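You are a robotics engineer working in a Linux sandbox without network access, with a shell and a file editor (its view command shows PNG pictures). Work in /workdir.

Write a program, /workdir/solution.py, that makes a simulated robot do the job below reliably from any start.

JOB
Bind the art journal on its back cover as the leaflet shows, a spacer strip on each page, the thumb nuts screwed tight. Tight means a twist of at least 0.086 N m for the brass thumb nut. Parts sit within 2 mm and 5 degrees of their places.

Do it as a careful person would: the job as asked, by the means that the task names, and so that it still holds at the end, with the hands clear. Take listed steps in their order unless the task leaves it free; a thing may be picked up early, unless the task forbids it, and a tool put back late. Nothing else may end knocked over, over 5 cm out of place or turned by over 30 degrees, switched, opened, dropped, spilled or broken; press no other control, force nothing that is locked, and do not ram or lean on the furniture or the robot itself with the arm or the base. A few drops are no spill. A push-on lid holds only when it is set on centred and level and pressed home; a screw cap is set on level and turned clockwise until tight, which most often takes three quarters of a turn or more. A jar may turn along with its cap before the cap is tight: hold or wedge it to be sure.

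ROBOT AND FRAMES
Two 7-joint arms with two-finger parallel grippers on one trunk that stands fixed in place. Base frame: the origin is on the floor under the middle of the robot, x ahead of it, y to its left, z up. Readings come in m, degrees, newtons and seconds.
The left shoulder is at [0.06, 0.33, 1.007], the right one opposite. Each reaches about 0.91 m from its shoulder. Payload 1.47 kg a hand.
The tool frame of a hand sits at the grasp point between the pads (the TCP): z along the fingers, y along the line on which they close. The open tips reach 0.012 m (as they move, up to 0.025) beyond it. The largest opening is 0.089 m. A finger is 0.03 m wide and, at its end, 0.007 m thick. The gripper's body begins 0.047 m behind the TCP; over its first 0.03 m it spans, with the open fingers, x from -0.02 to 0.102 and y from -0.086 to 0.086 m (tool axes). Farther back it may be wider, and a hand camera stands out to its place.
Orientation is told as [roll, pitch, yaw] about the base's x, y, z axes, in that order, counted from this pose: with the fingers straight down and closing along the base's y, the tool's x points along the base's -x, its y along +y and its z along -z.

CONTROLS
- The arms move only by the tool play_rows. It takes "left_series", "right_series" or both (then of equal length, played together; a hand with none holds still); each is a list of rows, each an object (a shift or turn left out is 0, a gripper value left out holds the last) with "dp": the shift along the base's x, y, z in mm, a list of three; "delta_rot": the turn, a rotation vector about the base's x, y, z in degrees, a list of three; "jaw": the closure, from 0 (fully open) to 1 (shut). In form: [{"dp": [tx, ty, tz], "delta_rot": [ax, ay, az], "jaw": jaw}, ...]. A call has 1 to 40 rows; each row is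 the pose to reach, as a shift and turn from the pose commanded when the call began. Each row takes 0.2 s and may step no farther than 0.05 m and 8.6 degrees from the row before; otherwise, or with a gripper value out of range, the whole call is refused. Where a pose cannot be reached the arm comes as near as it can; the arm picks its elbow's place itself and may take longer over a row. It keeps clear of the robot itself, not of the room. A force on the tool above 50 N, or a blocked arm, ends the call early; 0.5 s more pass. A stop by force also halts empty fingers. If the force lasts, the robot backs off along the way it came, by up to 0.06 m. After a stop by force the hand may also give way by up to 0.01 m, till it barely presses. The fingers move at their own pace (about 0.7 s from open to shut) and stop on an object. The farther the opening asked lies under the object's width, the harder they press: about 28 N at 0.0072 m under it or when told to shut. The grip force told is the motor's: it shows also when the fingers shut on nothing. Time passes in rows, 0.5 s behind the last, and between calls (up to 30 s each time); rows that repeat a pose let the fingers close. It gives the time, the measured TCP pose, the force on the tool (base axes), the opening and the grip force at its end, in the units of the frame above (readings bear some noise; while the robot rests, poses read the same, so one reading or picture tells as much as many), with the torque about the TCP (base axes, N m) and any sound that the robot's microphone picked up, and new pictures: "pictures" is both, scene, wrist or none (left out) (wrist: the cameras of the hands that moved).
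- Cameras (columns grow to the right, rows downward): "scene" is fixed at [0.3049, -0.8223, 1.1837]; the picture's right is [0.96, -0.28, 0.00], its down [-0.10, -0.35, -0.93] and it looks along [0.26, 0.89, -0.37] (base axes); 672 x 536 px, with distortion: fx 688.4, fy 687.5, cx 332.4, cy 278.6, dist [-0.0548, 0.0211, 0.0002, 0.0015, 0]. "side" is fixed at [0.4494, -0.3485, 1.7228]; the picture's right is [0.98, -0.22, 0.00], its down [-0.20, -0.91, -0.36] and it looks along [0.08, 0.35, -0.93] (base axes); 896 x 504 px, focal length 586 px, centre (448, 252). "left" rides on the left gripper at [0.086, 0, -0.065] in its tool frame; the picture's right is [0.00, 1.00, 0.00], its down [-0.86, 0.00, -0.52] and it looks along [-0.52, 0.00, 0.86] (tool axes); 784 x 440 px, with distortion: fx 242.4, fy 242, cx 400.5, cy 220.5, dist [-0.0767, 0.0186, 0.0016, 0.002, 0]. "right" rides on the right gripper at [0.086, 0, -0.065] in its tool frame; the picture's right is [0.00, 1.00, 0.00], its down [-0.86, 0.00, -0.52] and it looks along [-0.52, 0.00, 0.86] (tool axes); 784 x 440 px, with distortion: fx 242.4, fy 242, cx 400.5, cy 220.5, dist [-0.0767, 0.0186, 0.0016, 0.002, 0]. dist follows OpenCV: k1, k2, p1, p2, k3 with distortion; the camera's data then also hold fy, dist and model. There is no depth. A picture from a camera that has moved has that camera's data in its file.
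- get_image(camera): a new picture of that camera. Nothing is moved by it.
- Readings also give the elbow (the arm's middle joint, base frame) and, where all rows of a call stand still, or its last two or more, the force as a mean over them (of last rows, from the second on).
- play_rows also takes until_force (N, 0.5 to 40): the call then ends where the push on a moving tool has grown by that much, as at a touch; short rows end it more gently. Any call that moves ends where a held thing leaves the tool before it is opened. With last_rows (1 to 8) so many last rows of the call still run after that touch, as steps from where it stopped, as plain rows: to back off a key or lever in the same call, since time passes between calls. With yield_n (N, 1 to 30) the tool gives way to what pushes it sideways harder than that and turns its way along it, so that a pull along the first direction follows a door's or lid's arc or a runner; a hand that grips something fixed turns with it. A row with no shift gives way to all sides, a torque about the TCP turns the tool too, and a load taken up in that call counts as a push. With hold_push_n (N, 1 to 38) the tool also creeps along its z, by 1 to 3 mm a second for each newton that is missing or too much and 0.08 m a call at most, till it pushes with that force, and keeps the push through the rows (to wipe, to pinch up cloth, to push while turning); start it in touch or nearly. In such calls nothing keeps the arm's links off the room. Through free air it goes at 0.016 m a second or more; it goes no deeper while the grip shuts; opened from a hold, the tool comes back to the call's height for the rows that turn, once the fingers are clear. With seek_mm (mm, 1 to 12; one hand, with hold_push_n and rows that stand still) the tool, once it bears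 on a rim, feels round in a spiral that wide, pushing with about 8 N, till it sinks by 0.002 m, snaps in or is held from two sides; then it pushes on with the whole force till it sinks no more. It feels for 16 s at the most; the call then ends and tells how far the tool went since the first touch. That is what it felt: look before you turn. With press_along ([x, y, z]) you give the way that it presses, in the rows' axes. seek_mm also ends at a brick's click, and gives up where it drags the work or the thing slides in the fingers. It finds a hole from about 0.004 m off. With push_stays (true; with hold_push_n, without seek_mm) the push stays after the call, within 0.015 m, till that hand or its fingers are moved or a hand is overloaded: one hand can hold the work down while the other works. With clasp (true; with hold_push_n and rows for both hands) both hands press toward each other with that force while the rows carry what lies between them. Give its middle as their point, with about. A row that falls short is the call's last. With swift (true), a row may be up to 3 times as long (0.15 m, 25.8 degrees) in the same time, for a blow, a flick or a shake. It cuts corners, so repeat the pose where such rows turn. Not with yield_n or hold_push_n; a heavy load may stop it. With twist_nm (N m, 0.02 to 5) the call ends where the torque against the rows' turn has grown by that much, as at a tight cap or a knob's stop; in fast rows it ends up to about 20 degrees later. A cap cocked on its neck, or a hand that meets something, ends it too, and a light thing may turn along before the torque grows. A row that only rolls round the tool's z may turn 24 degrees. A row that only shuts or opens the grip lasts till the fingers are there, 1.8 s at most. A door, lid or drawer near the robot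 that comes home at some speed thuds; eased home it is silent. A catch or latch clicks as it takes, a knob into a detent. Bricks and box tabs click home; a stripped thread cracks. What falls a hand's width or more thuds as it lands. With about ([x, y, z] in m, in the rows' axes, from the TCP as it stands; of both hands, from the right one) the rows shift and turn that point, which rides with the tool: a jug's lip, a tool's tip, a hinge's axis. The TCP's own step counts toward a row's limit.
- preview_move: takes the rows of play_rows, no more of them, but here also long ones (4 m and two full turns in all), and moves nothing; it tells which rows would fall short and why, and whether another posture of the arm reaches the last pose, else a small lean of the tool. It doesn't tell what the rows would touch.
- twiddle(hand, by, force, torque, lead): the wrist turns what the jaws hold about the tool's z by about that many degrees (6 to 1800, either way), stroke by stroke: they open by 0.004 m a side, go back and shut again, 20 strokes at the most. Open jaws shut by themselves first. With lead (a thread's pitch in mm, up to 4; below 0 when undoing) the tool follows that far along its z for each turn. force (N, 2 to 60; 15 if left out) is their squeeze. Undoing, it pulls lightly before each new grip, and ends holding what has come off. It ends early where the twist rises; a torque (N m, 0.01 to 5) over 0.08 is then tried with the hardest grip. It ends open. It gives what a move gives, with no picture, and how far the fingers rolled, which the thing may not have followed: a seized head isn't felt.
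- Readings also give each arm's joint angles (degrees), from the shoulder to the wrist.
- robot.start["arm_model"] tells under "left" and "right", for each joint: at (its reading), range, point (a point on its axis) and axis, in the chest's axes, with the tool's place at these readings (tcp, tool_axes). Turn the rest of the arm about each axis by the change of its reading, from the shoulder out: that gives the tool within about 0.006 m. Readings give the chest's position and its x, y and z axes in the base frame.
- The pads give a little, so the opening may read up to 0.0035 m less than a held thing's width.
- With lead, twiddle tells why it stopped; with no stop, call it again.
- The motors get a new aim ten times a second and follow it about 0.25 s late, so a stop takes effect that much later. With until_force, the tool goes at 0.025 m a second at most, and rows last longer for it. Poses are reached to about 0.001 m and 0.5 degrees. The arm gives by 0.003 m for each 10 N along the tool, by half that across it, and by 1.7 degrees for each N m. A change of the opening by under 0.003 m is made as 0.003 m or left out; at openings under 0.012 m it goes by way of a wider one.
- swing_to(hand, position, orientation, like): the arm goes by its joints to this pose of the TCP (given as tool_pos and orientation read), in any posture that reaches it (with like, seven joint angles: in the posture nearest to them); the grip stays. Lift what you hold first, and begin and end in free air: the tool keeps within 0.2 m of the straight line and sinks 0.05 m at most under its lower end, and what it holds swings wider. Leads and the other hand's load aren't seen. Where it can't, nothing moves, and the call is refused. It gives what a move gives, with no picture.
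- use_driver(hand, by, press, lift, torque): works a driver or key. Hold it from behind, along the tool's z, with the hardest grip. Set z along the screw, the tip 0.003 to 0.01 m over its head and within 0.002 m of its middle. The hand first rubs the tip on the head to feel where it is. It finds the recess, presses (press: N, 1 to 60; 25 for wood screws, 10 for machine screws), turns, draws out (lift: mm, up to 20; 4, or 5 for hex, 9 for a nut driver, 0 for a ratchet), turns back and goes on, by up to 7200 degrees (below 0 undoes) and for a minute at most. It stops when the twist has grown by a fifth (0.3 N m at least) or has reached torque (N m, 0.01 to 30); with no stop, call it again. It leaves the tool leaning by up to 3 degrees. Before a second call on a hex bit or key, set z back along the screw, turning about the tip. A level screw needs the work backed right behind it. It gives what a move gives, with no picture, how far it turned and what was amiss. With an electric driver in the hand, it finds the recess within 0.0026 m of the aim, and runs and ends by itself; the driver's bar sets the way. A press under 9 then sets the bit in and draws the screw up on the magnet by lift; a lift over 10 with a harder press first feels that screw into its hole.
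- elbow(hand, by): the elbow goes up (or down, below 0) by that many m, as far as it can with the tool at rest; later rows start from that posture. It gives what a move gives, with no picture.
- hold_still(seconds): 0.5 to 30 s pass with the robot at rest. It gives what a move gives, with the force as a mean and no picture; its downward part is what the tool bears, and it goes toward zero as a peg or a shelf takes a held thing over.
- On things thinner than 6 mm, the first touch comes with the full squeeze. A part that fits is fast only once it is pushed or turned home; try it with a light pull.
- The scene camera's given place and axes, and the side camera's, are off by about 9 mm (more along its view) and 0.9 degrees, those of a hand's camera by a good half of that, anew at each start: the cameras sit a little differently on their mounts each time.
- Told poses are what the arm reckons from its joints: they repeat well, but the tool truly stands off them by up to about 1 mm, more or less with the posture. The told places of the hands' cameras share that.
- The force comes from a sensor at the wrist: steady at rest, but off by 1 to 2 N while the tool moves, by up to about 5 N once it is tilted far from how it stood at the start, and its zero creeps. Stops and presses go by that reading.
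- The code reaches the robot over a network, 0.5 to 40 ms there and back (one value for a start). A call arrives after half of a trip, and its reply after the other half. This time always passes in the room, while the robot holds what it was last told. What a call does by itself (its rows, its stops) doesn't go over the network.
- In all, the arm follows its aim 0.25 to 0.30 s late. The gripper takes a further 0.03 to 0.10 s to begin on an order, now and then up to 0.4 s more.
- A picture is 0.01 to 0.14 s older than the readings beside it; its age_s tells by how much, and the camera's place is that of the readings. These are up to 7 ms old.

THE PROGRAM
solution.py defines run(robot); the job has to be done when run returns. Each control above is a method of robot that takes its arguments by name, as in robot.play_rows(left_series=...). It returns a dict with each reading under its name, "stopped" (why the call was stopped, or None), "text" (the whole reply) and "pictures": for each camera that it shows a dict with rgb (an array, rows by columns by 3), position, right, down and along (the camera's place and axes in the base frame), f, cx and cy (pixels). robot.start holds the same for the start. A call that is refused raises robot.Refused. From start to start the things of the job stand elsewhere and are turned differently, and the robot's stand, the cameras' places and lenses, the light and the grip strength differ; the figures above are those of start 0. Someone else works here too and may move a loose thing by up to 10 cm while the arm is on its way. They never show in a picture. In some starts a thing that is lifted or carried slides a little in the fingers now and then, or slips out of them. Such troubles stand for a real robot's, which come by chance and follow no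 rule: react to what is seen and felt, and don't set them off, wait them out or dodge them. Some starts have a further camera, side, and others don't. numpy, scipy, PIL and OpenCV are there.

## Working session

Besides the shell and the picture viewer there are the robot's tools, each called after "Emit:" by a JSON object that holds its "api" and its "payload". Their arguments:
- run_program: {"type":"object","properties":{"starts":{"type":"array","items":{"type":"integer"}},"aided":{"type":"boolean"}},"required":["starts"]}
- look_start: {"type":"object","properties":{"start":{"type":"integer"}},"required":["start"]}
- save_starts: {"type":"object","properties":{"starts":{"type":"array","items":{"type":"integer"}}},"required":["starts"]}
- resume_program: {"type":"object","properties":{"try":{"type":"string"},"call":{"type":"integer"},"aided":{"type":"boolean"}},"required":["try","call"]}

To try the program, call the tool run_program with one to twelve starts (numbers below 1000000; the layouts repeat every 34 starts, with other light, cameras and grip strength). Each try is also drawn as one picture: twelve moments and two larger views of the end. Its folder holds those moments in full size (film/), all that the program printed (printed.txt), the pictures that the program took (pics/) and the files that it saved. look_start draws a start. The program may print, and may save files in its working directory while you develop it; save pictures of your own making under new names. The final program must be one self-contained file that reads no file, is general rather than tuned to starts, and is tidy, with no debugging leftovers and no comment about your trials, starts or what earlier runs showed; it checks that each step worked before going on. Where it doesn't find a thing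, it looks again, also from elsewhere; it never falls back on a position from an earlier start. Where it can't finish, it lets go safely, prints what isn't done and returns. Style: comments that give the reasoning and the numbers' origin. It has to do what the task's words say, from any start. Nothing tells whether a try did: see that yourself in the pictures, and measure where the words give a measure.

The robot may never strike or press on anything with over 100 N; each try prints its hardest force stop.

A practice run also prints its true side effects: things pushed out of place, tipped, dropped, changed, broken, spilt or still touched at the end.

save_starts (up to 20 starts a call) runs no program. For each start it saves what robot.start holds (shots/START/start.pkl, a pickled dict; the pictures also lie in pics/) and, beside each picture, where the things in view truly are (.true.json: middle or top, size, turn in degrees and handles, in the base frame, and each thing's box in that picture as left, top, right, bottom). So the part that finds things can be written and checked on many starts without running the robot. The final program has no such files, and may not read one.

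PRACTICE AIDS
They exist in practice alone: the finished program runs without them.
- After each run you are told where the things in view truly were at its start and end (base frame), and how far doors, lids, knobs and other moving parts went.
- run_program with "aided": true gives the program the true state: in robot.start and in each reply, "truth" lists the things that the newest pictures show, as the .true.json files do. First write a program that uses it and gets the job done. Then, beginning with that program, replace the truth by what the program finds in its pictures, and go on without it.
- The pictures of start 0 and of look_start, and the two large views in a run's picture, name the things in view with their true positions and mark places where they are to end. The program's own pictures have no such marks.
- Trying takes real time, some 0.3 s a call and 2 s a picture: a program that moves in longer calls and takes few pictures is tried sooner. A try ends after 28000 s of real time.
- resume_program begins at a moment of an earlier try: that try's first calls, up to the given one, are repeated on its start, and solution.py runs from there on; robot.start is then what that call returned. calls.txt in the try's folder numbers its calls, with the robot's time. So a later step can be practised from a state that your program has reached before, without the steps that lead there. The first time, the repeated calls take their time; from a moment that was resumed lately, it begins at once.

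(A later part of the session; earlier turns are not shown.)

```bash
cd /workdir && cat src/room.py src/plan.py
```

```text
# ---------------------------------------------------------------------------------------------
# What the hands must keep clear of.
# ---------------------------------------------------------------------------------------------
def body_of(kind):
    """The corners of the space that a part takes up, in its own frame."""
    return corners_of(kind.length, kind.width, kind.thick + (ART if kind in (*PAGES, NUT) else 0), kind.round)


def fixtures_of(part):
    """The bodies that stay where a part lay: the rests under it, or the back cover's brackets and posts."""
    if part.kind is BACK:
        posts = [corners_of(HOLE, HOLE, POST_TOP, True) + (x, BACK.spine, 0) for x in POSTS]
        return [apply(part.pose, body) for body in posts + [corners_of(0.136, 0.068, 0.006)]]
    if part.kind is NUT:
        return []
    if part.kind is WASHER:   # a pedestal with a pin through the hole
        return [apply(part.home, corners_of(0.012, 0.012, WASHER.thick, True))]
    apart, length, width = (0.054, 0.010, 0.011) if part.kind is STRIP else (0.0305, 0.008, 0.030)
    return [apply(part.home, corners_of(length, width, 0) + (x, 0, 0)) for x in (-apart, apart)]


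class Room:
    """A map of heights round the bench, the leaflet that leans behind it, and the wall behind that."""
    HALF, CELL = np.array([0.40, 0.60]), 0.001

    def __init__(self, views, bench, leaflet):
        self.bench, self.leaflet = bench, leaflet
        self.level = bench[2, 3]
        # The leaflet's top comes no nearer to the wall than this, so the wall is taken to begin there.
        self.wall = (invert(bench) @ leaflet @ shift(0, LEAFLET[1], 0))[0, 3] + 0.04
        (pale,), _ = plan_view(views, [PALE], bench @ shift(0, 0, -REST), self.HALF, 2 * self.CELL)
        pale = cv2.morphologyEx(cv2.resize(pale, None, fx=2, fy=2), cv2.MORPH_OPEN, np.ones((9, 9), np.uint8))
        self.ground = np.where(pale < 0, self.level - REST - BOARD, self.level - REST).astype(np.float32)
        for outline in cv2.findContours((pale > 0).astype(np.uint8), cv2.RETR_EXTERNAL, cv2.CHAIN_APPROX_SIMPLE)[0]:
            board = cv2.boxPoints(cv2.minAreaRect(outline))   # a board goes on under the parts that hide it
            cv2.fillConvexPoly(self.ground, board.round().astype(np.int32), self.level - REST)

    def cells(self, points):
        cells = np.round((apply(invert(self.bench), points)[:, :2] + self.HALF) / self.CELL)
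        return np.clip(cells, 0, 2 * self.HALF / self.CELL).astype(np.int32)

    def heights(self, parts, without, margin):
        """The map with the parts and fixtures on it, all grown sideways by a margin."""
        bodies = [apply(part.pose, body_of(part.kind)) for part in parts if part is not without]
        heights = self.ground.copy()
        for body in sorted(bodies + [b for part in parts for b in fixtures_of(part)], key=lambda b: b[:, 2].max()):
            cv2.fillConvexPoly(heights, cv2.convexHull(self.cells(body)), float(body[:, 2].max()))
        return cv2.dilate(heights, cv2.getStructuringElement(cv2.MORPH_ELLIPSE, [2 * round(margin / self.CELL) + 1] * 2))

    def headroom(self, heights, points):
        return (points[:, 2] - heights[tuple(self.cells(points).T[::-1])]).min()

    def sideroom(self, points):
        """How far the points stay from the wall and from the leaflet, which has its stand behind it."""
        across, up, out = apply(invert(self.leaflet), points).T
        leaflet = np.max([abs(across) - LEAFLET[0] / 2, up - LEAFLET[1], out], axis=0)
        return min(leaflet.min(), self.wall - apply(invert(self.bench), points)[:, 0].max())

    def cruising(self, pose, points):
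        """The pose, raised until these points of the tool pass over the posts with nuts on them."""
        return shift(0, 0, max(0.0, self.level + POST_TOP + 0.017 - apply(pose, points)[:, 2].min())) @ pose

    def way(self, hand, goal, points):
        """Poses at cruising height from over the hand to over the goal, drawn back from the leaflet if need be."""
        def drawn_back(pose):
            return shift(-self.bench[:3, 0] * max(0.0, (invert(self.bench) @ pose)[0, 3] + 0.05)) @ pose

        def rooms(poses):
            return [min(0.015, self.sideroom(apply(pose, points))) for pose in poses]

        start, end = self.cruising(hand.aim, points), self.cruising(goal, points)
        ways = []
        for stops in ([], [drawn_back(end)], [drawn_back(start)], [drawn_back(start), drawn_back(end)]):
            legs = zip([start] + stops, stops + [end])
            ways.append([self.cruising(pose, points) for a, b in legs for pose in glide(a, b)])
        return max(ways, key=lambda poses: round(min(rooms(poses)), 3))
# ---------------------------------------------------------------------------------------------
# Choosing a grasp. The pads pinch a part across its width. The far parts lie beyond the reach of
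# an upright hand, so the hand may roll about the line on which it closes: the pads then stay flat
# on the part's edges, and the wrist comes some 5 mm nearer to the shoulder for each degree.
# ---------------------------------------------------------------------------------------------
APPROACH = 0.014   # the jaws come down this much wider than the part


class Grip:
    """A way to hold a kind of part: the point `spot` of the pads' lower edge lies under the point
    `offset` of the part's middle line, and the hand is rolled and pitched about it."""

    def __init__(self, kind, roll, spot=0.0, offset=0.0, pitch=0.0):
        self.kind, self.offset = kind, offset
        self.roll = roll
        spot -= 0.0003 * roll   # of a rolled pad, the low end does the holding
        # The pads' lowest corner goes 7.8 mm under the part's top: a slide of 4 mm does not lose it
        # then, and the rests leave that much room. A rolled pad overlaps less, so it gets 1 mm more.
        corner = (0.015 + np.sign(roll) * spot) * abs(np.sin(np.radians(roll)))
        self.below = -0.002 if kind is NUT else 0.0078 - kind.thick + min(0.00004 * abs(roll), 0.001) - corner
        self.pose = (shift(offset, 0, -self.below) @ turn(X, pitch) @ turn(Y, -roll) @ DOWN
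                     @ shift(-spot, 0, -tip_length(kind.width)))
        self.opening = kind.width + APPROACH
        self.overlap = kind.thick + self.below - kind.width / 2 * abs(np.sin(np.radians(pitch)))
        # Leaning counts against a grip, the more so with the camera on the low side.
        self.handicap = max(roll, -1.5 * roll) + 1500 * abs(spot) + 500 * abs(offset) + 10 * abs(pitch)


@cache
def grips(kind, pitches):
    if kind.round:
        return [Grip(kind, roll, spot) for roll in range(-24, 37, 4) for spot in np.arange(-0.009, 0.013, 0.003)
                if abs(spot - 0.0003 * roll) < 0.0101]
    offsets = [offset for offset in np.linspace(-0.03, 0.03, 7) if abs(offset) < 0.26 * kind.length]
    return [Grip(kind, roll, 0.0, offset, pitch) for roll in range(-12, 45, 4) for offset in offsets for pitch in pitches]


def is_aslant(part):
    """Whether a part tilts too much to go over the posts as it is."""
    return tilt(part.pose) > (12 if part.kind.round else 3)


def as_gripped(part):
    """The shape and pose that a part has for the pads. Of a sheet that lies aslant they meet the outermost
    edges, as of a narrower one at the height of its lower edge; a washer they take by its level diameter."""
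    kind, pose = part.kind, part.pose
    if not is_aslant(part):
        return kind, level(pose)
    along = unit(pose[:3, 2] * (1, 1, 0)) if kind.round else pose[:3, 0]
    across = unit(np.cross(Z, along))
    frame = shift(apply(pose, kind.thick / 2 * Z))
    frame[:3, :3] = np.transpose([along, across, np.cross(along, across)])
    if kind.round:
        return kind._replace(round=False), frame @ shift(0, 0, -kind.thick / 2)
    _, side, low = apply(invert(frame) @ pose, corners_of(kind.length, kind.width, kind.thick)).min(axis=0)
    return kind._replace(width=round(-2 * side, 3)), frame @ shift(0, 0, low)


def strain(hand, pose, room, opening):
    """How awkward it is to work at this pose from above, in degrees of lean; infinite if it cannot be done."""
    points = hand_points(opening)
    spare = hand.spare_reach(room.cruising(pose, points))
    gap = room.sideroom(apply(pose, points)) if spare > 0.003 else 0.0
    if gap < 0.004:
        return np.inf
    twisted = abs(bearing_and_lean(pose)[0] + 90 * hand.side)   # the wrist is at ease with the camera facing inward
    return 6 * ramp(spare, 0.015, 0.003) + 30 * ramp(gap, 0.014, 0.004) + 0.03 * twisted


Grasp = namedtuple("Grasp", "hand grip facing seat")


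def settle(room, heights, part, grip, facing):
    """The hand's pose for the grip, raised as far as the things around need it, and by how much."""
    pose = as_gripped(part)[1] @ turn(Z, facing) @ grip.pose
    points = np.vstack([hand_points(grip.opening), hand_points(grip.kind.width)])
    raised = max(0.0, 0.001 - room.headroom(heights, apply(pose, points)))
    return shift(0, 0, raised) @ pose, raised


def choose_grasp(hands, room, parts, part, seat, near, pitches=(0,)):
    """The least awkward way to take the part and bring it to its seat, or None. `near` is the hand that is at work."""
    kind, lying = as_gripped(part)
    facings = range(-180, 180, 15 if kind.round else 180)
    options = []
    for hand, grip in product(hands, grips(kind, pitches)):
        takes, sets = ({facing: strain(hand, pose @ turn(Z, facing) @ grip.pose, room, grip.opening) for facing in facings}
                       for pose in (lying, seat))
        if kind is NUT:   # it has to be turned at once, clockwise
            sets = {facing: max(sets[wrap(facing - by)] for by in range(0, 61, 15)) for facing in facings}
        for facing in facings:
            seated = facing if kind.spine else min(sets, key=sets.get)
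            cost = grip.handicap + takes[facing] + sets[seated] + (0 if hand is near else 6)
            if np.isfinite(cost):
                options.append((cost, Grasp(hand, grip, facing, seat @ turn(Z, seated - facing))))
    maps = [room.heights(parts, part, margin) for margin in (0.002, 0.005)]
    best, chosen = np.inf, None
    for cost, grasp in sorted(options, key=lambda option: option[0]):
        if cost > best:
            break
        (pose, needed), (_, wished) = (settle(room, heights, part, grasp.grip, grasp.facing) for heights in maps)
        cost += 8000 * needed + 2000 * min(wished - needed, 0.006)
        cost += 40 * sum(distance(pose, miss) < 0.012 and pose[:3, 1] @ miss[:3, 1] > 0.85 for miss in part.missed)
        # The map takes a page to be as high as its collage all over, so the pads may still get hold where it says no.
        overlap = grasp.grip.overlap - needed
        cost += 0 if overlap > 0.0007 else 100 if overlap > -ART else np.inf
        if cost < best:
            best, chosen = cost, grasp
    return chosen


def is_seated(kind, pose, seat):
    """Whether a part seen at this pose is on its post or posts: the book has 2 mm of play, and a sheet
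    that hangs on the shoulders is 5 mm too high at least. Washers and nuts get their height later."""
    off = invert(seat) @ pose
    if kind.round:
        return np.linalg.norm(off[:2, 3]) < 0.004 and abs(off[2, 3]) < 0.007 and tilt(off) < 20
    return np.linalg.norm(off[:2, 3]) < 0.0045 and abs(off[2, 3]) < 0.003 and tilt(off) < 4 and abs(off[0, 1]) < 0.06


def choose_stance(hand, room, pose):
    """The grip and facing that bring the fingertips down round a post most easily."""
    def cost(stance):
        there = pose @ turn(Z, stance[1]) @ stance[0].pose
        return stance[0].handicap + strain(hand, there, room, NUT.width + 0.012) + 0.05 * abs(bearing_and_lean(there)[0] - hand.bearing)

    return min(product([Grip(NUT, roll) for roll in range(-24, 25, 4)], range(-180, 180, 15)), key=cost)


def choose_stroke(hand, room, nut):
    """The grip, the facing and the sweep (degrees) of the longest stroke that can turn a nut on its post."""
    facings = np.arange(-180, 181, 10)
    best = (-np.inf,)
    for roll in range(-24, 25, 4):
        grip = Grip(NUT, roll)
        free = [np.isfinite(strain(hand, nut @ turn(Z, facing) @ grip.pose, room, NUT.width + 0.010)) for facing in facings]
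        sweep = 0
        for facing, here, before in zip(facings[1:], free[1:], free):
            sweep = sweep + 10 if here and before else 0
            best = max(best, (min(sweep, 200) - 3 * abs(roll), grip, facing, min(sweep, 200)), key=lambda option: option[0])
    return best[1:]


def stroke(axis, grip, degrees, step=8, press=0.0006):
    """The poses of a hand that turns a nut clockwise. It follows the thread, and `press` m more: 2 N to make it bite."""
    return [axis @ shift(0, 0, -press - PITCH * by / 360) @ turn(Z, -by) @ grip
            for by in np.linspace(0, degrees, int(np.ceil(degrees / step)) + 1)[1:]]
```

```bash
cd /workdir && cat src/job.py
```

```text
# ---------------------------------------------------------------------------------------------
# The job.
# ---------------------------------------------------------------------------------------------
# Places from which the left hand looks over its half of the bench (the right one mirrors them):
# TCP from the bench's middle, bearing, lean. The wide spread of bearings settles the camera's mount.
LOOKOUTS = (((-0.07, 0.16, 0.17), -120, (0, -12)), ((-0.04, 0.20, 0.115), -135, (0, 0)),
            ((-0.06, 0.15, 0.115), -90, (0, 0)), ((-0.06, 0.23, 0.115), -60, (-18, 0)),
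            ((-0.06, 0.20, 0.115), 0, (0, -18)), ((-0.06, 0.20, 0.115), 90, (0, 0)))
ASIDES = ((0, 0, 0), (-0.01, 0.09, 0.01), (-0.03, -0.08, 0.03))   # their shifts for a second and a third round
TIGHT = 0.18   # N m: twice what is asked, since the wrist's sensor wavers by some 0.03 while it turns


class Setback(Exception):
    """Something did not come off; looking again may mend it."""


class Job:
    def __init__(self, robot):
        self.robot = robot
        self.hands = [Hand(robot, "right"), Hand(robot, "left")]
        self.hand = None      # the hand that is over the bench
        self.hold = None      # the pose, in its tool frame, of what it holds
        self.room = None
        self.loose, self.stack = [], []

    # ----- Finding the things -----

    def first_look(self):
        pictures = self.robot.start["pictures"]
        views = [View(pictures[name]) for name in ("scene", "side") if name in pictures]
        views += [hand.view(pictures[hand.name]) for hand in self.hands]
        for hand in self.hands:
            hand.unfold()
        for bearing in (-90, -20, None):
            bench = find_bench(views)
            if bench is not None or bearing is None:
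                return bench
            for hand in self.hands:
                hand.move(hand_pose(hand.shoulder + (0.42, -0.12 * hand.side, 0.03), bearing * hand.side))
                views.append(hand.look())
                hand.move(hand.parking)

    def look_round(self, hand, middle, aside):
        self.call(hand)
        views = []
        for place, bearing, (roll, pitch) in LOOKOUTS:
            place = middle + np.multiply(np.add(place, aside), (1, hand.side, 1))
            hand.move(hand_pose(place, bearing * hand.side, (roll * hand.side, pitch, 0)), WIDEST)
            views.append(hand.look())
        return views

    def survey(self):
        bench = self.first_look()
        if bench is None:
            raise Setback("the kit was not found")
        views, spots = {hand: [] for hand in self.hands}, {}
        for aside in ASIDES:
            for hand in self.hands:
                views[hand] += self.look_round(hand, bench[:3, 3], aside)
                if hand not in spots and (calibrated := calibrate(views[hand])):
                    hand.mount, spots[hand] = calibrated
                    for view in views[hand]:
                        view.remount(hand.mount)
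            if len(spots) == 2 and self.take_stock(sum(views.values(), []), np.vstack(list(spots.values())), bench):
                return
        raise Setback("not all of the kit was found")

    def take_stock(self, views, spots, bench):
        plane = shift(*bench[:2, 3], find_level(spots, bench)) @ turn(Z, -90)
        score, pose = search(views, BACK, plane, (0.1, 0.1), swing=45, cell=0.002)[0]
        pose = level(fit_outline(views, BACK, pose, (0.003, 0.003, 0.0005, 0.1, 0.1, 2)).pose)
        back, bench = Part(BACK, spine_side(views, BACK, pose)), pose @ turn(Z, 90)
        leaflet = find_leaflet(spots, bench)
        self.stack, self.loose = [back], []
        for kind in dict.fromkeys(STEPS):
            drops = (REST, REST + BOARD) if kind is NUT else (0.0,)
            found = find_parts(views, kind, bench, self.stack + self.loose, drops)[:STEPS.count(kind)]
            self.loose += [Part(kind, spine_side(views, kind, self.refined(views, kind, pose))) for _, pose in found]
        if score < 0.3 or leaflet is None or len(self.loose) < len(STEPS):
            return False
        self.room = Room(views, bench, leaflet)
        return True

    @staticmethod
    def refined(views, kind, pose):
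        showing = [view for view in views if view.share(kind.tint, apply(pose, circle(kind.width / 3, kind.thick))) > 0.2]
        near = sorted(showing or views, key=lambda view: np.linalg.norm(view.origin - pose[:3, 3]))[:4]
        fit = fit_outline(near, kind, pose, (0.004, 0.004, 0.004, 0.1, 0.1, 2))
        return level(fit.pose) if is_sure(fit) else pose

    def others(self, part):
        return [other for other in self.stack + self.loose if other is not part]

    def look_about(self, point):
        """Views of a place from three sides, from as nearly above it as an arm can get."""
        across = apply(invert(self.room.bench), point)[1]
        self.call(self.hand if self.hand and across * self.hand.side > -0.06 else self.hands[int(across > 0)])
        hand, views = self.hand, []
        easy = apply(self.room.bench, np.array([-0.12, 0.15 * hand.side, 0.09]))
        for bearing in (-90, 0, 90) if hand.bearing < 0 else (90, 0, -90):
            poses = [hand_pose(place, bearing) for place in np.linspace((*point[:2], easy[2]), easy, 30)]
            self.travel(next((pose for pose in poses if np.isfinite(strain(hand, pose, self.room, WIDEST))), poses[-1]), WIDEST)
            views.append(hand.look())
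        return views

    def find(self, part):
        """Look for a lost part where it was last known to be, and then all over the bench."""
        kind, bench = part.kind, self.room.bench
        twins = [other for other in self.others(part) if other.kind is kind and (kind.round or other in self.loose)]
        for aside in (None, *ASIDES):
            places = [part.pose]
            if aside is not None:
                views = sum((self.look_round(hand, bench[:3, 3], aside) for hand in self.hands), [])
                places = [pose for _, pose in find_parts(views, kind, bench, twins, (0.0, REST, REST + BOARD))[:2]]
            for place in places:
                views = self.look_about(place[:3, 3])
                for view in views:
                    view.hide([apply(twin.pose, body_of(kind)) for twin in twins])
                pose = see_astray(views, kind, shift(*place[:2, 3], self.room.level))
                if pose is not None:
                    part.pose, part.lost = spine_side(views, kind, pose), False
                    return
        raise Setback(f"the {kind.name} cannot be found")

    def locate(self, part, views):
        """Measure a loose part in close views, before it is taken."""
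        pose = see_near(views, part.kind, part.pose)
        if pose is None:
            part.lost = True
            raise Setback(f"the {part.kind.name} is not where it was")
        before, part.pose = part.pose, spine_side(views, part.kind, pose)
        if distance(before, part.pose) > 0.008 or before[:3, 0] @ part.pose[:3, 0] < 0:
            raise Setback(f"the {part.kind.name} lies otherwise than it did")

    def move_book(self, moved):
        for part in self.stack:
            part.pose = moved @ part.pose

    def see_book(self):
        """Measure the book by its top sheets, with the hand that is to work on it: it has play in
        its brackets, and each arm has its own small errors. Tells whether they lie as they should."""
        view = self.hand.look()
        sheets = [part for part in self.stack if not part.kind.round]
        # A strip is too narrow to tell its own height, so the page under it comes first.
        sheets = sheets[-2:] if sheets[-1].kind is STRIP else sheets[-1:]
        moved, places, sure = np.eye(4), [], False
        for sheet, slack in zip(sheets, (0.002, 0.001)):
            fit = see_stacked(view, sheet.kind, moved @ sheet.pose, slack)
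            sure = is_sure(fit) and is_seated(sheet.kind, fit.pose, sheet.pose)
            if sure:
                moved = level(fit.pose) @ invert(sheet.pose)
                places.append(moved @ self.stack[0].pose)
        if sure:
            self.move_book(level(np.mean(places, axis=0)) @ invert(self.stack[0].pose))
        return sure

    def find_book(self):
        """Measure the book from three sides, where one view does not do. Failing that too, it is
        taken to lie where it last did: the posts are felt for in any case."""
        sheet = [part for part in self.stack if part.kind.spine][-1]
        pose = see_astray(self.look_about(sheet.pose[:3, 3]), sheet.kind, shift(*sheet.pose[:2, 3], self.room.level))
        if pose is not None and tilt(pose) < 3 and abs(pose[2, 3] - sheet.pose[2, 3]) < 0.003:
            self.move_book(level(pose) @ turn(Z, 180 * (pose[:3, 0] @ sheet.pose[:3, 0] < 0)) @ invert(sheet.pose))

    def seat(self, kind, post):
        """Where the next part is to lie."""
        height = sum(part.kind.thick for part in self.stack if not part.kind.round) + (WASHER.thick if kind is NUT else 0)
        return self.stack[0].pose @ shift(post, BACK.spine - kind.spine, height)

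    def free_places(self, part):
        """Where a part can be laid down, the nearest to the robot first: on empty rests or, if it is round, between them."""
        kinds = (STRIP,) if part.kind is STRIP else (*PAGES, FRONT)
        homes = [other.home for other in self.stack + self.loose if other.kind in kinds]
        free = [home for home in homes if not any(covers(kinds[-1], home, other.pose[:3, 3], 0.012) for other in self.others(part))]
        return [home @ shift(0, 0, -REST * part.kind.round) @ turn(Z, half)
                for home in sorted(free, key=lambda home: home[0, 3]) for half in (0, 180)]

    # ----- Moving about -----

    def call(self, hand):
        """One hand works at a time; the other waits out of its way."""
        if self.hand is not hand:
            self.park()
        self.hand = hand

    def park(self):
        if self.hand:
            if self.room:
                self.travel(self.hand.parking, WIDEST)
            self.hand.move(self.hand.parking, WIDEST)
            self.hand = None

    def travel(self, goal, opening=None, load=None):
        """Go up to cruising height and over to above the goal. `load` is the kind of part that is held."""
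        hand = self.hand
        points = np.vstack([hand_points(hand.opening), hand_points(opening or hand.opening)]
                           + ([apply(self.hold, body_of(load))] if load else []))
        up = self.room.cruising(hand.aim, points)
        stopped = hand.move(up, step=0.015) if distance(up, hand.aim) > 0.002 else None
        stopped = stopped or hand.play(self.room.way(hand, goal, points), opening)
        if stopped:
            raise Setback(f"the {hand.name} arm was stopped: {stopped}")

    # ----- Taking and laying down -----

    def pick(self, part, grasp):
        """Look at the part from above and from close by, and take it."""
        hand, grip, width = grasp.hand, grasp.grip, grasp.grip.kind.width
        heights = self.room.heights(self.stack + self.loose, part, 0.002)
        self.travel(settle(self.room, heights, part, grip, grasp.facing)[0], grip.opening)
        views = [hand.look()]
        self.locate(part, views)
        pose, _ = settle(self.room, heights, part, grip, grasp.facing)
        above = np.ptp(apply(part.pose, body_of(part.kind))[:, 2]) + 0.014
        hand.move(shift(0, 0, above) @ pose, step=0.02)
        self.locate(part, views + [hand.look()])
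        pose, raised = settle(self.room, heights, part, grip, grasp.facing)
        overlap = grip.overlap - raised
        shallow = overlap < 0.0035
        part.missed.append(pose)
        if hand.move(shift(0, 0, 0.005 * shallow) @ pose, step=0.003, until_force=5):
            raise Setback(f"the fingers met something beside the {part.kind.name}")
        if shallow:
            # On a bare top the pads get hold only with their very tips, so the top is felt for, close
            # by the part and to 3 mm under it. If there is none, they grip level with its underside.
            hand.set_jaws(width + 0.005)
            felt = hand.sink(shift(0, 0, overlap - part.kind.thick - 0.003) @ pose) > 0.001
            hand.rise(tip_length(width) - tip_length(width + 0.005) + 0.0002 if felt else 0.003)
        hand.set_jaws(0.0)
        if not hand.holds(grip.kind):
            hand.set_jaws(grip.opening)
            part.lost = True
            raise Setback(f"the {part.kind.name} was not gripped")
        part.missed.pop()
        # The pads draw the part onto their middle line; along them it stays where it was seen.
        along, _, up = (invert(hand.measured @ invert(grip.pose)) @ as_gripped(part)[1])[:3, 3]
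        self.hold = invert(grip.pose) @ shift(along, 0, up)

    def carry(self, part, goal):
        """Bring the held part to above the hand's goal."""
        try:
            self.travel(goal, load=part.kind)
        finally:
            part.pose, part.lost = self.hand.measured @ self.hold, True

    def lay_down(self, part):
        """Lay the held part on the free place that is easiest to get at."""
        hand, opening = self.hand, part.kind.width + APPROACH
        places = [place @ turn(Z, by) for place in self.free_places(part) for by in range(0, 180, 15 if part.kind.round else 180)]
        place = min(places, key=lambda place: strain(hand, place @ invert(self.hold), self.room, opening) + 200 * place[0, 3])
        pose = place @ invert(self.hold)
        self.carry(part, pose)
        hand.move(shift(0, 0, 0.015) @ pose, step=0.015)
        hand.sink(shift(0, 0, -REST) @ pose)
        part.pose, part.lost = place, hand.read("gripper_width") < part.kind.width / 2
        self.let_go(opening)

    def let_go(self, opening):
        self.hold = None
        self.hand.set_jaws(opening)

    def relay(self, part):
        """Move a part that lies aslant, or too far off for a true grip, to where it can be taken well.
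        The hand need not hold it true for that, so it may also pitch: this adds 4 mm of reach a degree."""
        for place in self.free_places(part):
            grasp = choose_grasp(self.hands, self.room, self.stack + self.loose, part, place, self.hand, (0, -4, 4, -7, 7))
            if grasp:
                self.call(grasp.hand)
                self.pick(part, grasp)
                return self.lay_down(part)
        part.lost = True
        raise Setback(f"the {part.kind.name} cannot be reached")

    # ----- The steps -----

    def bring(self, part, post):
        """Take a part and set it on its post or posts."""
        def plan():
            return not is_aslant(part) and choose_grasp(self.hands, self.room, self.stack + self.loose, part, seat, self.hand)

        seat = self.seat(part.kind, post)
        grasp = plan()
        if not grasp:
            self.relay(part)
            grasp = not part.lost and plan()
        if not grasp:
            raise Setback(f"the {part.kind.name} cannot be brought to the book")
        self.call(grasp.hand)
        if not covers(BACK, self.stack[0].pose, part.pose[:3, 3], 0.01):   # else it hides the book
            self.travel(grasp.seat @ turn(Z, grasp.facing) @ grasp.grip.pose, WIDEST)
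            if not self.see_book():
                self.find_book()
                self.call(grasp.hand)
            grasp = grasp._replace(seat=self.seat(part.kind, post) @ invert(seat) @ grasp.seat)
        self.pick(part, grasp)
        (self.set_on if part.kind is NUT else self.thread)(part, grasp)

    def offer(self, part, grasp):
        """Hold the part over the posts and see how it lies in the fingers. Returns the hand's pose with it seated."""
        hand, seat = self.hand, grasp.seat @ turn(Z, grasp.facing)
        self.carry(part, seat @ invert(self.hold))
        view = hand.look()
        if not hand.holds(part.kind):
            raise Setback(f"the {part.kind.name} slipped from the fingers")
        self.hold = invert(hand.measured) @ see_held(view, grasp.grip, hand.measured @ self.hold).pose
        return seat @ invert(self.hold)

    def thread(self, part, grasp):
        """Lower a sheet or a washer over the posts and let go of it on the stack."""
        hand, kind = self.hand, part.kind
        tips, shoulders = self.stack[0].pose[2, 3] - grasp.seat[2, 3] + np.array([POST_TOP, SHOULDER])
        for _ in range(3):
            seated = self.offer(part, grasp)
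            # The fingertips reach below the part and land first; it slides the rest of the way by its own weight.
            landed = grasp.seat[2, 3] - apply(seated, hand_points(kind.width))[:, 2].min()
            past_tips = (tips + max(shoulders, landed)) / 2
            past_shoulders = past_tips if kind.round else max(shoulders - 0.002, landed * (kind is STRIP) + 0.0015)
            hand.move(shift(0, 0, tips + 0.003) @ seated, step=0.01)
            # A hole has 1.4 mm of play on a post's tip and 0.5 mm at its shoulder; the aim is good to about 1 mm.
            height = hand.ease_down(seated, hand.sink(seated), past_tips, 0.0024, 2)
            if height < past_tips:
                height = hand.ease_down(seated, height, past_shoulders, 0.0014, 4)
            if not hand.holds(kind):
                raise Setback(f"the {kind.name} slipped from the fingers")
            if height < past_shoulders:
                part.pose, part.lost = grasp.seat, False
                return self.let_go(kind.width + 0.012)
        raise Setback(f"the {kind.name} did not go over the posts")

    def press_home(self, washer):
        """A washer is let go above the post's shoulder and may hang on it, 2.3 mm too high. Feel its
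        top against the cover with the fingertips astride the post, and rub it down if it does."""
        hand = self.hand
        grip, facing = choose_stance(hand, self.room, washer.pose)
        astride = washer.pose @ turn(Z, facing) @ Grip(NUT, grip.roll, -0.013 * np.sign(grip.roll) + 0.0003 * grip.roll).pose
        beside = shift(0, 0, -0.008) @ astride
        self.travel(astride, WASHER.width + 0.012)
        hand.move(shift(0, 0, 0.004) @ astride, step=0.01)
        cover = hand.sink(beside)
        hand.rise(0.009)
        hand.set_jaws(0.010)
        height = hand.ease_down(beside, hand.sink(beside), cover + WASHER.thick + 0.001, 0.0014, 5) - cover
        if not WASHER.thick / 2 < height < WASHER.thick + 0.001:
            washer.lost = True
            raise Setback("the washer does not lie on the cover")

    def set_on(self, nut, grasp):
        """Set a nut on its post and start it on its thread."""
        hand = self.hand
        tips = self.stack[0].pose[2, 3] + POST_TOP - grasp.seat[2, 3]
        for _ in range(3):
            seated = self.offer(nut, grasp)
            sunk = shift(0, 0, tips - NUT_SINKS - 0.003) @ seated
            # The hole is out of sight, so it is felt: the nut sinks lower there than with its rim on the tip.
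            on_rim = shift(0.0055 * seated[:3, 1]) @ sunk
            hand.move(shift(0, 0, NUT_SINKS + 0.006) @ on_rim, step=0.01)
            rim = hand.sink(on_rim)
            hand.rise(0.003)
            hand.move(shift(0, 0, rim + 0.003) @ sunk)
            height = hand.ease_down(sunk, hand.sink(sunk), rim - NUT_SINKS / 2, 0.0024, 3)
            if not hand.holds(NUT):
                raise Setback("the nut slipped from the fingers")
            if height < rim - NUT_SINKS / 2:
                axis = level(hand.measured @ self.hold)
                hand.play(stroke(axis, invert(axis) @ hand.aim, 60, press=0.001))
                nut.pose, nut.lost = shift(*axis[:2, 3], grasp.seat[2, 3]), False
                return self.let_go(NUT.width + 0.010)
        raise Setback("the nut did not go onto its post")

    def tighten(self, nut):
        """Turn a nut down in strokes. It is tight when the twist stops a stroke, and then a slow turn twice over."""
        hand = self.hand
        grip, start, sweep = choose_stroke(hand, self.room, nut.pose)
        axis = shift(0, 0, 0.002) @ nut.pose   # halfway down its thread
        first = axis @ turn(Z, start) @ grip.pose
        self.travel(first, NUT.width + 0.010)
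        nut.lost = True
        if hand.move(first, step=0.004, until_force=5):
            raise Setback("the fingers met something beside the nut")

        def turned():
            return max(bearing_and_lean(first)[0] - hand.bearing, 0.0)

        stops = 0
        for _ in range(0, 9 * 360, sweep):   # the thread has six turns
            hand.set_jaws(0.0)
            if not hand.holds(NUT):
                raise Setback("the nut is not on its post")
            while stops < 3 and turned() < sweep - 16:
                grip = invert(axis) @ hand.aim
                poses = stroke(axis, grip, 16, step=2, press=0) if stops else stroke(axis, grip, sweep - turned())
                stops = stops + 1 if hand.play(poses, twist_nm=TIGHT) else 0
            hand.set_jaws(NUT.width + 0.010)
            if stops == 3:
                nut.lost = False
                return
            hand.play(stroke(axis, invert(axis) @ first, turned(), press=0)[-2::-1] + [first])
        raise Setback("the nut does not get tight")

    def add(self, kind, post):
        """Put a part of this kind on the stack: the one that is nearest to the hand at work."""
        part = min((part for part in self.loose if part.kind is kind),
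                   key=lambda part: np.linalg.norm(part.pose[:3, 3] - (self.hand or self.hands[0]).shoulder))
        for _ in range(6):
            try:
                self.place(part, post)
                self.loose.remove(part)
                self.stack.append(part)
                return
            except (Setback, self.robot.Refused) as setback:
                print(f"Setback: {setback}")
                self.empty_hand(part)
        raise Setback(f"the {kind.name} could not be put on")

    def place(self, part, post):
        kind = part.kind
        if part.lost:
            self.find(part)
        if is_seated(kind, part.pose, self.seat(kind, post)):
            part.pose = shift(*part.pose[:2, 3], self.seat(kind, post)[2, 3]) if kind.round else self.seat(kind, post)
        else:
            self.bring(part, post)
            if not kind.round:
                self.travel(self.hand.aim, WIDEST)
                self.stack.append(part)
                part.lost = not self.see_book()
                self.stack.pop()
        if part.lost:
            raise Setback(f"the {kind.name} does not show flat on the book")
        if kind.round:
            (self.tighten if kind is NUT else self.press_home)(part)

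    def empty_hand(self, part):
        """After a setback: lay down what is still held, and open the jaws."""
        hand = self.hand
        if self.hold is not None and hand.read("gripper_width") > part.kind.width / 2:
            try:
                self.lay_down(part)
            except Setback as setback:
                print(f"Setback: {setback}")
        if hand and hand.opening == 0:
            self.let_go(part.kind.width + 0.010)


def run(robot):
    job, done = Job(robot), 0
    try:
        job.survey()
        for kind in STEPS:
            job.add(kind, POSTS[done % 2] if kind.round else 0.0)
            done += 1
        print("The journal is bound.")
    except (Setback, robot.Refused) as trouble:
        print(f"Not done, since {trouble}. Still to be put on: {', '.join(kind.name for kind in STEPS[done:])}.")
    try:
        job.park()
    except (Setback, robot.Refused) as trouble:
        print(f"The hand is not back in its place, since {trouble}.")
```

```bash
cd /workdir && cat tools/build.py tools/devtail.py tools/x3.py tools/rv.py tools/ed.py tools/lg.sh; cat tools/pics.py; ls runs; ls view | head -30
```

```text
import sys
parts=[open(f'/workdir/src/{f}.py').read().strip('\n') for f in('head','geometry','kit','gripper','camera','vision','survey','room','plan','job')]
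s='\n\n\n'.join(parts)+'\n'
if '--dev' in sys.argv: s+=open('/workdir/tools/devtail.py').read()
for a in sys.argv[1:]:
    if a.endswith('.py'): s+='\n\n'+open(a).read()
compile(s,'solution.py','exec');open('/workdir/solution.py','w').write(s);print(len(s.split('\n')),'lines')


# ===== DEV TAIL (not in the final program) =====
import pickle as _pk, time as _tm, traceback as _tb, sys as _sys
_LOG = open('log.txt', 'w', buffering=1) if not globals().get('_REPLAY') else _sys.stdout
_REC = []; _TRUTH = [None]; _NPIC = [0]
def _f(v, k=1000, d=1): return '(' + ' '.join('%.*f' % (d, x * k) for x in np.ravel(v)) + ')'
def _log(*a): print(*a, file=_LOG)
def _pz(p): return _f(p[:3, 3]) + ' yaw %.1f tip %s' % (azimuth(p[:3, 0]), _f(np.degrees(np.arcsin(p[2, :2])), 1))
def _tr(kind, pose):
    key = {'washer': 'cream washer', 'thumb nut': 'brass thumb nut'}.get(kind.name, kind.name)
    T = [t for t in _TRUTH[0] or [] if t['name'] == key]
    if not T: return ''
    t = min(T, key=lambda t: np.linalg.norm(np.array(t['centre']) - pose[:3, 3]))
    return ' TRUE %s z %s yaw %s tilt %s' % (_f(t['centre'][:2], d=0), _f(t['foot_top_z'], d=0), t['yaw'], t['tilt'])
class _Rec:
    def __init__(s, robot): s._r = robot; s.start = robot.start; s.Refused = robot.Refused; s.keep('start', {}, robot.start)
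    def keep(s, name, kw, r):
        q = dict(r); q['pictures'] = {n: {k: v for k, v in p.items() if k != 'rgb'} for n, p in (r.get('pictures') or {}).items()}
        _REC.append((name, kw, q))
        if r.get('truth') is not None: _TRUTH[0] = r['truth']
    def __getattr__(s, name):
        def call(**kw):
            r = getattr(s._r, name)(**kw); s.keep(name, kw, r)
            if name == 'get_image': _NPIC[0] += 1; _log('  #%d pic %d %s' % (len(_REC) - 1, _NPIC[0], kw['camera']))
            elif name != 'hold_still':
                h = kw.get('hand') or ('left' if 'left_series' in kw else 'right'); rows = kw.get(h + '_series', [])
                extra = [l for l in r['text'].split('\n') if not l.startswith(('left', 'right', 'time', 'chest', 'stopped'))]
                _log('  #%d t%.0f %s n%d %s %s F%s Tz%.2f w%.1f %s %s' % (len(_REC) - 1, r['time'], h[0], len(rows), ' '.join('%s=%s' % (k[:5], v) for k, v in kw.items() if not k.endswith('series')), _f(r[h + '_tool_pos']), _f(r[h + '_wrist_force'], 1), r[h + '_wrist_torque'][2], r[h + '_gripper_width'] * 1000, ('STOP ' + r['stopped'][:75]) if r['stopped'] else '', extra or ''))
            return r
        return call
def _wrap(name, show, owner=None):
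    old = getattr(owner, name) if owner else globals()[name]
    def new(*a, **k):
        r = old(*a, **k); show(r, *a, **k); return r
    setattr(owner, name, new) if owner else globals().__setitem__(name, new)
_wrap('fit_outline', lambda r, v, kind, *a, **k: _log('    fit', kind.name, len(v), _pz(r.pose), 'sup', _f(r.support, 1, 2), 'b%.2f' % r.bias, _tr(kind, r.pose)))
_wrap('choose_grasp', lambda r, hands, room, parts, part, *a, **k: _log('== %s %s' % (part.kind.name, _pz(part.pose)), r and '%s roll %.0f pitch %.0f off %.0f h%.0f facing %s' % (r.hand.name, np.degrees(np.arcsin(r.grip.pose[2, 0])), np.degrees(np.arcsin(r.grip.pose[2, 1])), r.grip.offset * 1000, r.grip.handicap, r.facing), 'cpu %.0f wall %.0f' % (_tm.process_time(), _tm.time() - _T0)))
_wrap('choose_stroke', lambda r, *a, **k: _log('    stroke', r[0].handicap, r[1:]))
_wrap('calibrate', lambda r, *a, **k: _log('    mount', r and (_f(r[0]), len(r[1]))))
_wrap('find_bench', lambda r, *a, **k: _log('    bench', None if r is None else _pz(r)))
_wrap('offer', lambda r, job, part, grasp: _log('    held vs grip', _pz(grasp.grip.pose @ job.hold), 'seat', _pz(grasp.seat)), Job)
_wrap('see_book', lambda r, job: _log('    book', r, _pz(job.stack[0].pose), _tr(BACK, job.stack[0].pose)), Job)
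_wrap('see_astray', lambda r, v, kind, *a: _log('    ASTRAY', kind.name, None if r is None else _pz(r) + _tr(kind, r)))
_wrap('lean_to_fit', lambda r, *a: _log('      lean %.2f' % r[0], _pz(r[1])))
_wrap('rub', lambda r, h, t, rad: _log('    RUB %.1f' % (rad * 1000)), Hand)
_wrap('add', lambda r, job, kind, post: _log('DONE', kind.name, len(job.stack) - 1), Job)
_wrap('lay_down', lambda r, job, part: _log('    LAID', _pz(part.pose), part.lost), Job)
_wrap('sink', lambda r, *a: _log('    left %.1f' % (r * 1000)), Hand)
_oi = Setback.__init__
def _ni(s, *a): _oi(s, *a); _log('!! SETBACK', *a)
Setback.__init__ = _ni
_run = run; _T0 = _tm.time()
def run(robot):
    try: _run(_Rec(robot))
    except Exception: _log(_tb.format_exc()); print(_tb.format_exc()[-600:])
    finally:
        _log('END cpu %.0f wall %.0f' % (_tm.process_time(), _tm.time() - _T0))
        if not globals().get('_REPLAY'): _pk.dump(_REC, open('rec.pkl', 'wb'))
# after the job: measure the last nut's torque curve, then over-tighten
_run1=_run
_JOB=[]
_wrap('survey',lambda r,job:_JOB.append(job),Job)
def _run(robot):
    _run1(robot)
    job=_JOB[0]
    if len(job.stack)<14 or int(robot.start['pictures']['scene']['f']*10)%3: return
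    _log('X3');nut=job.stack[-1];hand=job.hands[0 if job.room.bench[1,3]<0 else 1];job.call(hand)
    grip,start,sweep=choose_stroke(hand,job.room,nut.pose);axis=shift(0,0,.002)@nut.pose;first=axis@turn(Z,start)@grip.pose
    job.travel(first,.028);hand.move(first,step=.004,until_force=5);hand.set_jaws(0)
    g=invert(axis)@first
    for a in (1,2,3,4,6,8,12,16,24,32,40):
        hand.play([axis@turn(Z,-a)@g]*2);_log('X3',a,'%.1f'%(bearing_and_lean(first)[0]-bearing_and_lean(hand.measured)[0]),hand.read('wrist_torque'))
    hand.play([axis@turn(Z,-a)@g for a in range(44,sweep,6)]);_log('X3 end',hand.read('wrist_torque'),hand.reading['text'][-200:])
    hand.set_jaws(.028);job.park()
exec(open('/workdir/tools/lib.py').read());sys.path.insert(0,'/workdir/tools')
from replay import load_run,pixels
import re
def runviews(run):
    R=load_run(run);d=glob.glob(f'/workdir/runs/{run}')[0];out=[];st=None
    for n,kw,r in R[1:]:
        if n=='get_image': out.append((kw['camera'],st,r))
        else: st=r
    M={}
    ms=re.findall(r"mount \('\((.*?)\)'",open(d+'/log.txt').read())
    for h,m in zip(('right','left'),ms): M[h]=np.array([float(x) for x in m.split()])/1000
    def get(i):
        cam,st,r=out[i-1];v=mkview(pixels(r)['pictures'][cam],M[cam],st,cam);v.truth=r.get('truth');return v
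    return get
def f(v,k=1000,d=1): return '('+' '.join('%.*f'%(d,x*k) for x in np.ravel(v))+')'
def pz(p): return f(p[:3,3])+' yaw %.1f tip %s'%(azimuth(p[:3,0]),f(np.degrees(np.arcsin(p[2,:2])),1))
def sub(f,a,b,n=1):
    s=open(f'/workdir/src/{f}.py').read();assert s.count(a)>=1,(f,a);open(f'/workdir/src/{f}.py','w').write(s.replace(a,b) if n==0 else s.replace(a,b,n))
def between(f,a,b,new):
    s=open(f'/workdir/src/{f}.py').read();i=s.index(a);j=s.index(b,i) if b else len(s);open(f'/workdir/src/{f}.py','w').write(s[:i]+new+s[j:])
#!/bin/bash
# lg.sh RUN PATTERN [n-th match] [lines]
f=$(ls -d /workdir/runs/${1/s/_start})/log.txt; n=$(grep -n -- "$2" $f | sed -n "${3:-1}p" | cut -d: -f1)
tail -n +$((n-${5:-0})) $f | head -${4:-40} | sed 's/stopped in row//; s/ (\(right\|left\) hand)//; s/: the force on the tool changed by as much as.*/ force/; s/ tip (-\?0.[0-4] -\?0.[0-4])//g; s/ cpu.*//; s/  */ /g' | cut -c1-${W:-160}
"""pics.py RUN:N RUN:N ... [-c x0,y0,x1,y1] [-s scale] [-k cols]  -> view/m.png ; N = 'pic N' of the log"""
import sys,glob,os,cv2,numpy as np
a=sys.argv[1:];o={'-c':'200,40,600,380','-s':'1.2','-k':'2'};items=[]
while a:
    x=a.pop(0)
    if x in o: o[x]=a.pop(0)
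    else: items.append(x)
x0,y0,x1,y1=map(int,o['-c'].split(','));ims=[]
for it in items:
    r,ns=it.split(':');d=glob.glob(f'/workdir/runs/{r.replace("s","_start")}')[0]
    F=[f for f in sorted(glob.glob(d+'/pics/*.png'),key=lambda f:int(os.path.basename(f).split('_')[0])) if not os.path.basename(f).startswith('000_')]
    for n in ns.split(','):
        im=cv2.imread(F[int(n)-1])[y0:y1,x0:x1];im=(255*(im/255.)**.75).astype(np.uint8)
        im=cv2.resize(im,None,fx=float(o['-s']),fy=float(o['-s']),interpolation=cv2.INTER_CUBIC);cv2.putText(im,f'{r}:{n}',(3,12),0,.45,(255,255,255));ims.append(im)
k=int(o['-k']);ims+=[ims[0]*0]*(-len(ims)%k)
cv2.imwrite('/workdir/view/m.png',np.vstack([np.hstack(ims[i:i+k]) for i in range(0,len(ims),k)]))
003_start0
004_start0
005_start0
006_start0
007_start0
008_start0
008_start11
008_start17
008_start19
008_start22
008_start23
008_start29
008_start31
008_start5
008_start8
009_start0
009_start22
009_start5
010_start0
010_start1
010_start22
011_start13
011_start14
011_start2
011_start3
011_start39
011_start4
011_start48
011_start5
011_start6
011_start7
012_start0
012_start1
012_start19
012_start22
012_start5
012_start6
013_start0
013_start19
013_start5
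014_start0
014_start11
014_start17
014_start19
014_start22
014_start23
014_start31
014_start5
014_start6
014_start8
he.pkl
m.png
m1.png
m2.png
mounts.pkl
tints.pkl
w23.png
w31.png
```

View /workdir/start0/pics/000_side.png

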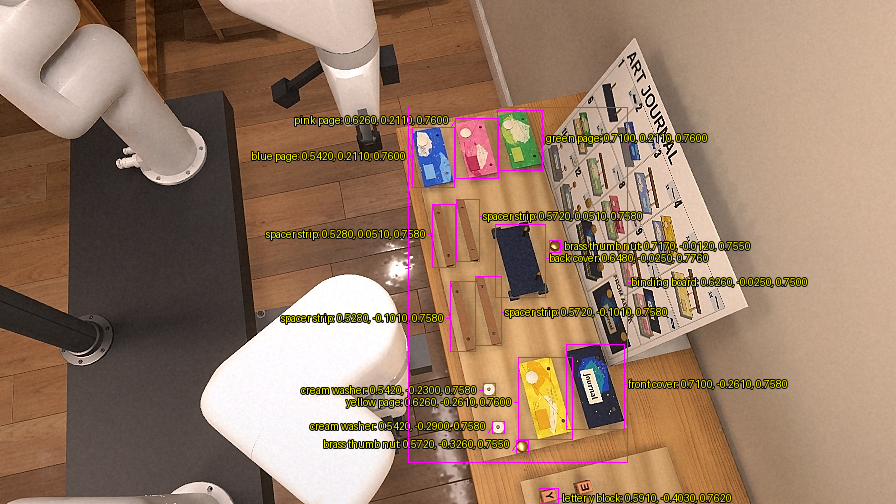

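```bash
cd /workdir && cp -r src src_v2 && cat tools/tints.py && cat tools/lib.py && cat tools/replay.py | head -40
```

```text
exec(open('/workdir/tools/rv.py').read())
D={}
rs=np.random.default_rng(0)
for d in sorted(glob.glob('/workdir/runs/01[124]_*')):
    if not os.path.exists(d+'/rec.pkl'): continue
    run=os.path.basename(d)
    try: g=runviews(run);V=[g(i) for i in range(1,13)]
    except Exception as e: print(run,e);continue
    def raw(v):
        red,green,blue=np.log(v.colour+4).transpose(2,0,1);return np.dstack([red-green,blue-green,green]).astype(np.float32)
    ref={c:np.median([(raw(v)-v.tint)[0,0] for v in V if v.cam==c],axis=0) for c in('left','right')}
    i=0
    while True:
        i+=1
        try: v=g(i)
        except IndexError: break
        if not v.truth: continue
        R=raw(v)-ref[v.cam].astype(np.float32);T=v.truth
        def put(k,pts):
            S=v.sample(R,v.project(pts)[None])[0];S=S[~np.isnan(S[:,0])];D.setdefault(k,[]).append(np.c_[S,np.full(len(S),int(run.split('start')[1]))])
        B=[t for t in T if t['name']=='back cover']
        for t in T:
            k=KINDS.get(t['name'])
            if not k or t['tilt']%180 or t['foot_top_z'][0]>.7585 or np.linalg.norm(v.origin[:2]-t['centre'][:2])>.2: continue
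            P=tpose(t)
            if k is STRIP:
                put('strip',apply(P,np.array([(x,0,.003) for x in(-.052,-.03,-.015,0,.015,.03,.052)])))
                put('board',apply(P,np.array([(x,y,-.008) for x in(-.03,0,.03) for y in(-.022,.022)])))
            elif k is WASHER:
                put('washer',apply(P,circle(.0063,.003,8)));put('board',apply(P,circle(.02,-.008,6)))
            elif k is NUT: put('nut',apply(P,circle(.005,.01,6)))
pickle.dump({k:np.vstack(v) for k,v in D.items()},open('/workdir/view/tints.pkl','wb'))
import pickle,sys,time,glob,os,json
for f in ('head','geometry','kit','gripper','camera','vision','survey','room','plan','job'):
    if os.path.exists(f'/workdir/src/{f}.py'): exec(compile(open(f'/workdir/src/{f}.py').read(),f'/workdir/src/{f}.py','exec'))
np.set_printoptions(suppress=True,linewidth=200,precision=3)
STARTS=[0,5,8,11,17,19,22,23,29,31]
KINDS={'blue page':BLUE,'yellow page':YELLOW,'green page':GREEN,'pink page':PINK,'spacer strip':STRIP,'front cover':FRONT,'back cover':BACK,'cream washer':WASHER,'brass thumb nut':NUT}
def load(s):
    L=pickle.load(open(f'/workdir/runs/008_start{s}/log.pkl','rb'))
    return L[0],L[1:]
def toolpose(st,n):
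    T=shift(st[n+'_tool_pos']);T[:3,:3]=Rot.from_euler('xyz',st[n+'_orientation'],degrees=True).as_matrix()@np.diag([-1.,1,-1]);return T
def mkview(p,mount,st=None,n=None):
    st=st or p['state'];n=n or p['cam'];v=View(p)
    if n in('left','right'):
        v.tool=toolpose(st,n);v.bodies=[apply(v.tool,b) for b in hand_bodies(st[n+'_gripper_width'])];v.remount(np.zeros(6) if mount is None else mount)
    v.state=st;v.cam=n;return v
def mounts(): return pickle.load(open('/workdir/view/mounts.pkl','rb'))
def views(s,n=None):
    info,P=load(s);M=mounts()
    return info,[mkview(p,M[s,p['cam']][0]) for p in P if not n or p['cam']==n]
def truth(s):
    th={}
    for f in glob.glob(f'/workdir/shots/{s%34}/pics/*.true.json'):
        for t in json.load(open(f))['things']: th[(t['name'],tuple(t['centre']))]=t
    return list(th.values())
def tpose(t): return shift(*t['centre'][:2],t['foot_top_z'][0])@turn(Z,t['yaw'])
def draw(v,items,scale=2,pad=25,gamma=.7):
    im=cv2.resize((255*(v.rgb[:,:,::-1]/255.)**gamma).astype(np.uint8),None,fx=scale,fy=scale,interpolation=cv2.INTER_CUBIC);allp=[]
    for kind,pose,col in items:
        uv=(v.project(apply(pose,edges_of(kind,pose,v,kind is WASHER)[0]))+.5)*scale-.5;allp.append(uv)
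        for q in uv[::1 if not kind.round else 2].round().astype(int):
            if 0<=q[0]<im.shape[1] and 0<=q[1]<im.shape[0]: im[q[1],q[0]]=col;im[q[1],max(q[0]-1,0)]=col
    if pad is None: return im
    uv=np.vstack(allp);a=np.maximum(uv.min(0)-pad*scale,0).astype(int);b=(uv.max(0)+pad*scale).astype(int)
    return im[a[1]:b[1],a[0]:b[0]]
def sheet(ims,cols,out='/workdir/view/m.png'):
    ims=[i if i.ndim==3 else cv2.cvtColor(i,cv2.COLOR_GRAY2BGR) for i in ims]
    h=max(i.shape[0] for i in ims)+2;w=max(i.shape[1] for i in ims)+2;M=np.zeros(((len(ims)+cols-1)//cols*h,cols*w,3),np.uint8)
    for k,i in enumerate(ims): M[k//cols*h:k//cols*h+i.shape[0],k%cols*w:k%cols*w+i.shape[1]]=i
    cv2.imwrite(out,M)
"""usage: replay.py RUNDIR [own]  : run src (or the run's own solution) against the recorded replies"""
import pickle,glob,sys,os,cv2
def load_run(d):
    d=d if os.path.exists(d) else sorted(glob.glob(f'/workdir/runs/{d}*'))[0]
    R=pickle.load(open(d+'/rec.pkl','rb'));files=sorted(glob.glob(d+'/pics/*.png'),key=lambda f:int(os.path.basename(f).split('_')[0]));later=[f for f in files if not os.path.basename(f).startswith('000_')]
    for i,(n,kw,r) in enumerate(R):
        for cam,p in r['pictures'].items(): p['file']=f'{d}/pics/000_{cam}.png' if i==0 else later.pop(0)
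    return R
def pixels(r):
    for p in r['pictures'].values(): p['rgb']=cv2.imread(p['file'])[:,:,::-1].copy()
    return r
class Done(BaseException): pass
class Fake:
    class Refused(Exception): pass
    def __init__(s,R): s.R=R;s.i=0;s.start=pixels(R[0][2])
    def __getattr__(s,name):
        def call(**kw):
            s.i+=1
            if s.i>=len(s.R) or s.R[s.i][0]!=name: raise Done(f'diverged at {s.i}: {name}')
            return pixels(s.R[s.i][2])
        return call
if __name__=='__main__':
    R=load_run(sys.argv[1]);_REPLAY=True
    exec(open('/workdir/tools/lib.py').read());exec(open('/workdir/tools/devtail.py').read())
    try: run(Fake(R))
    except Done as e: print(e)
```

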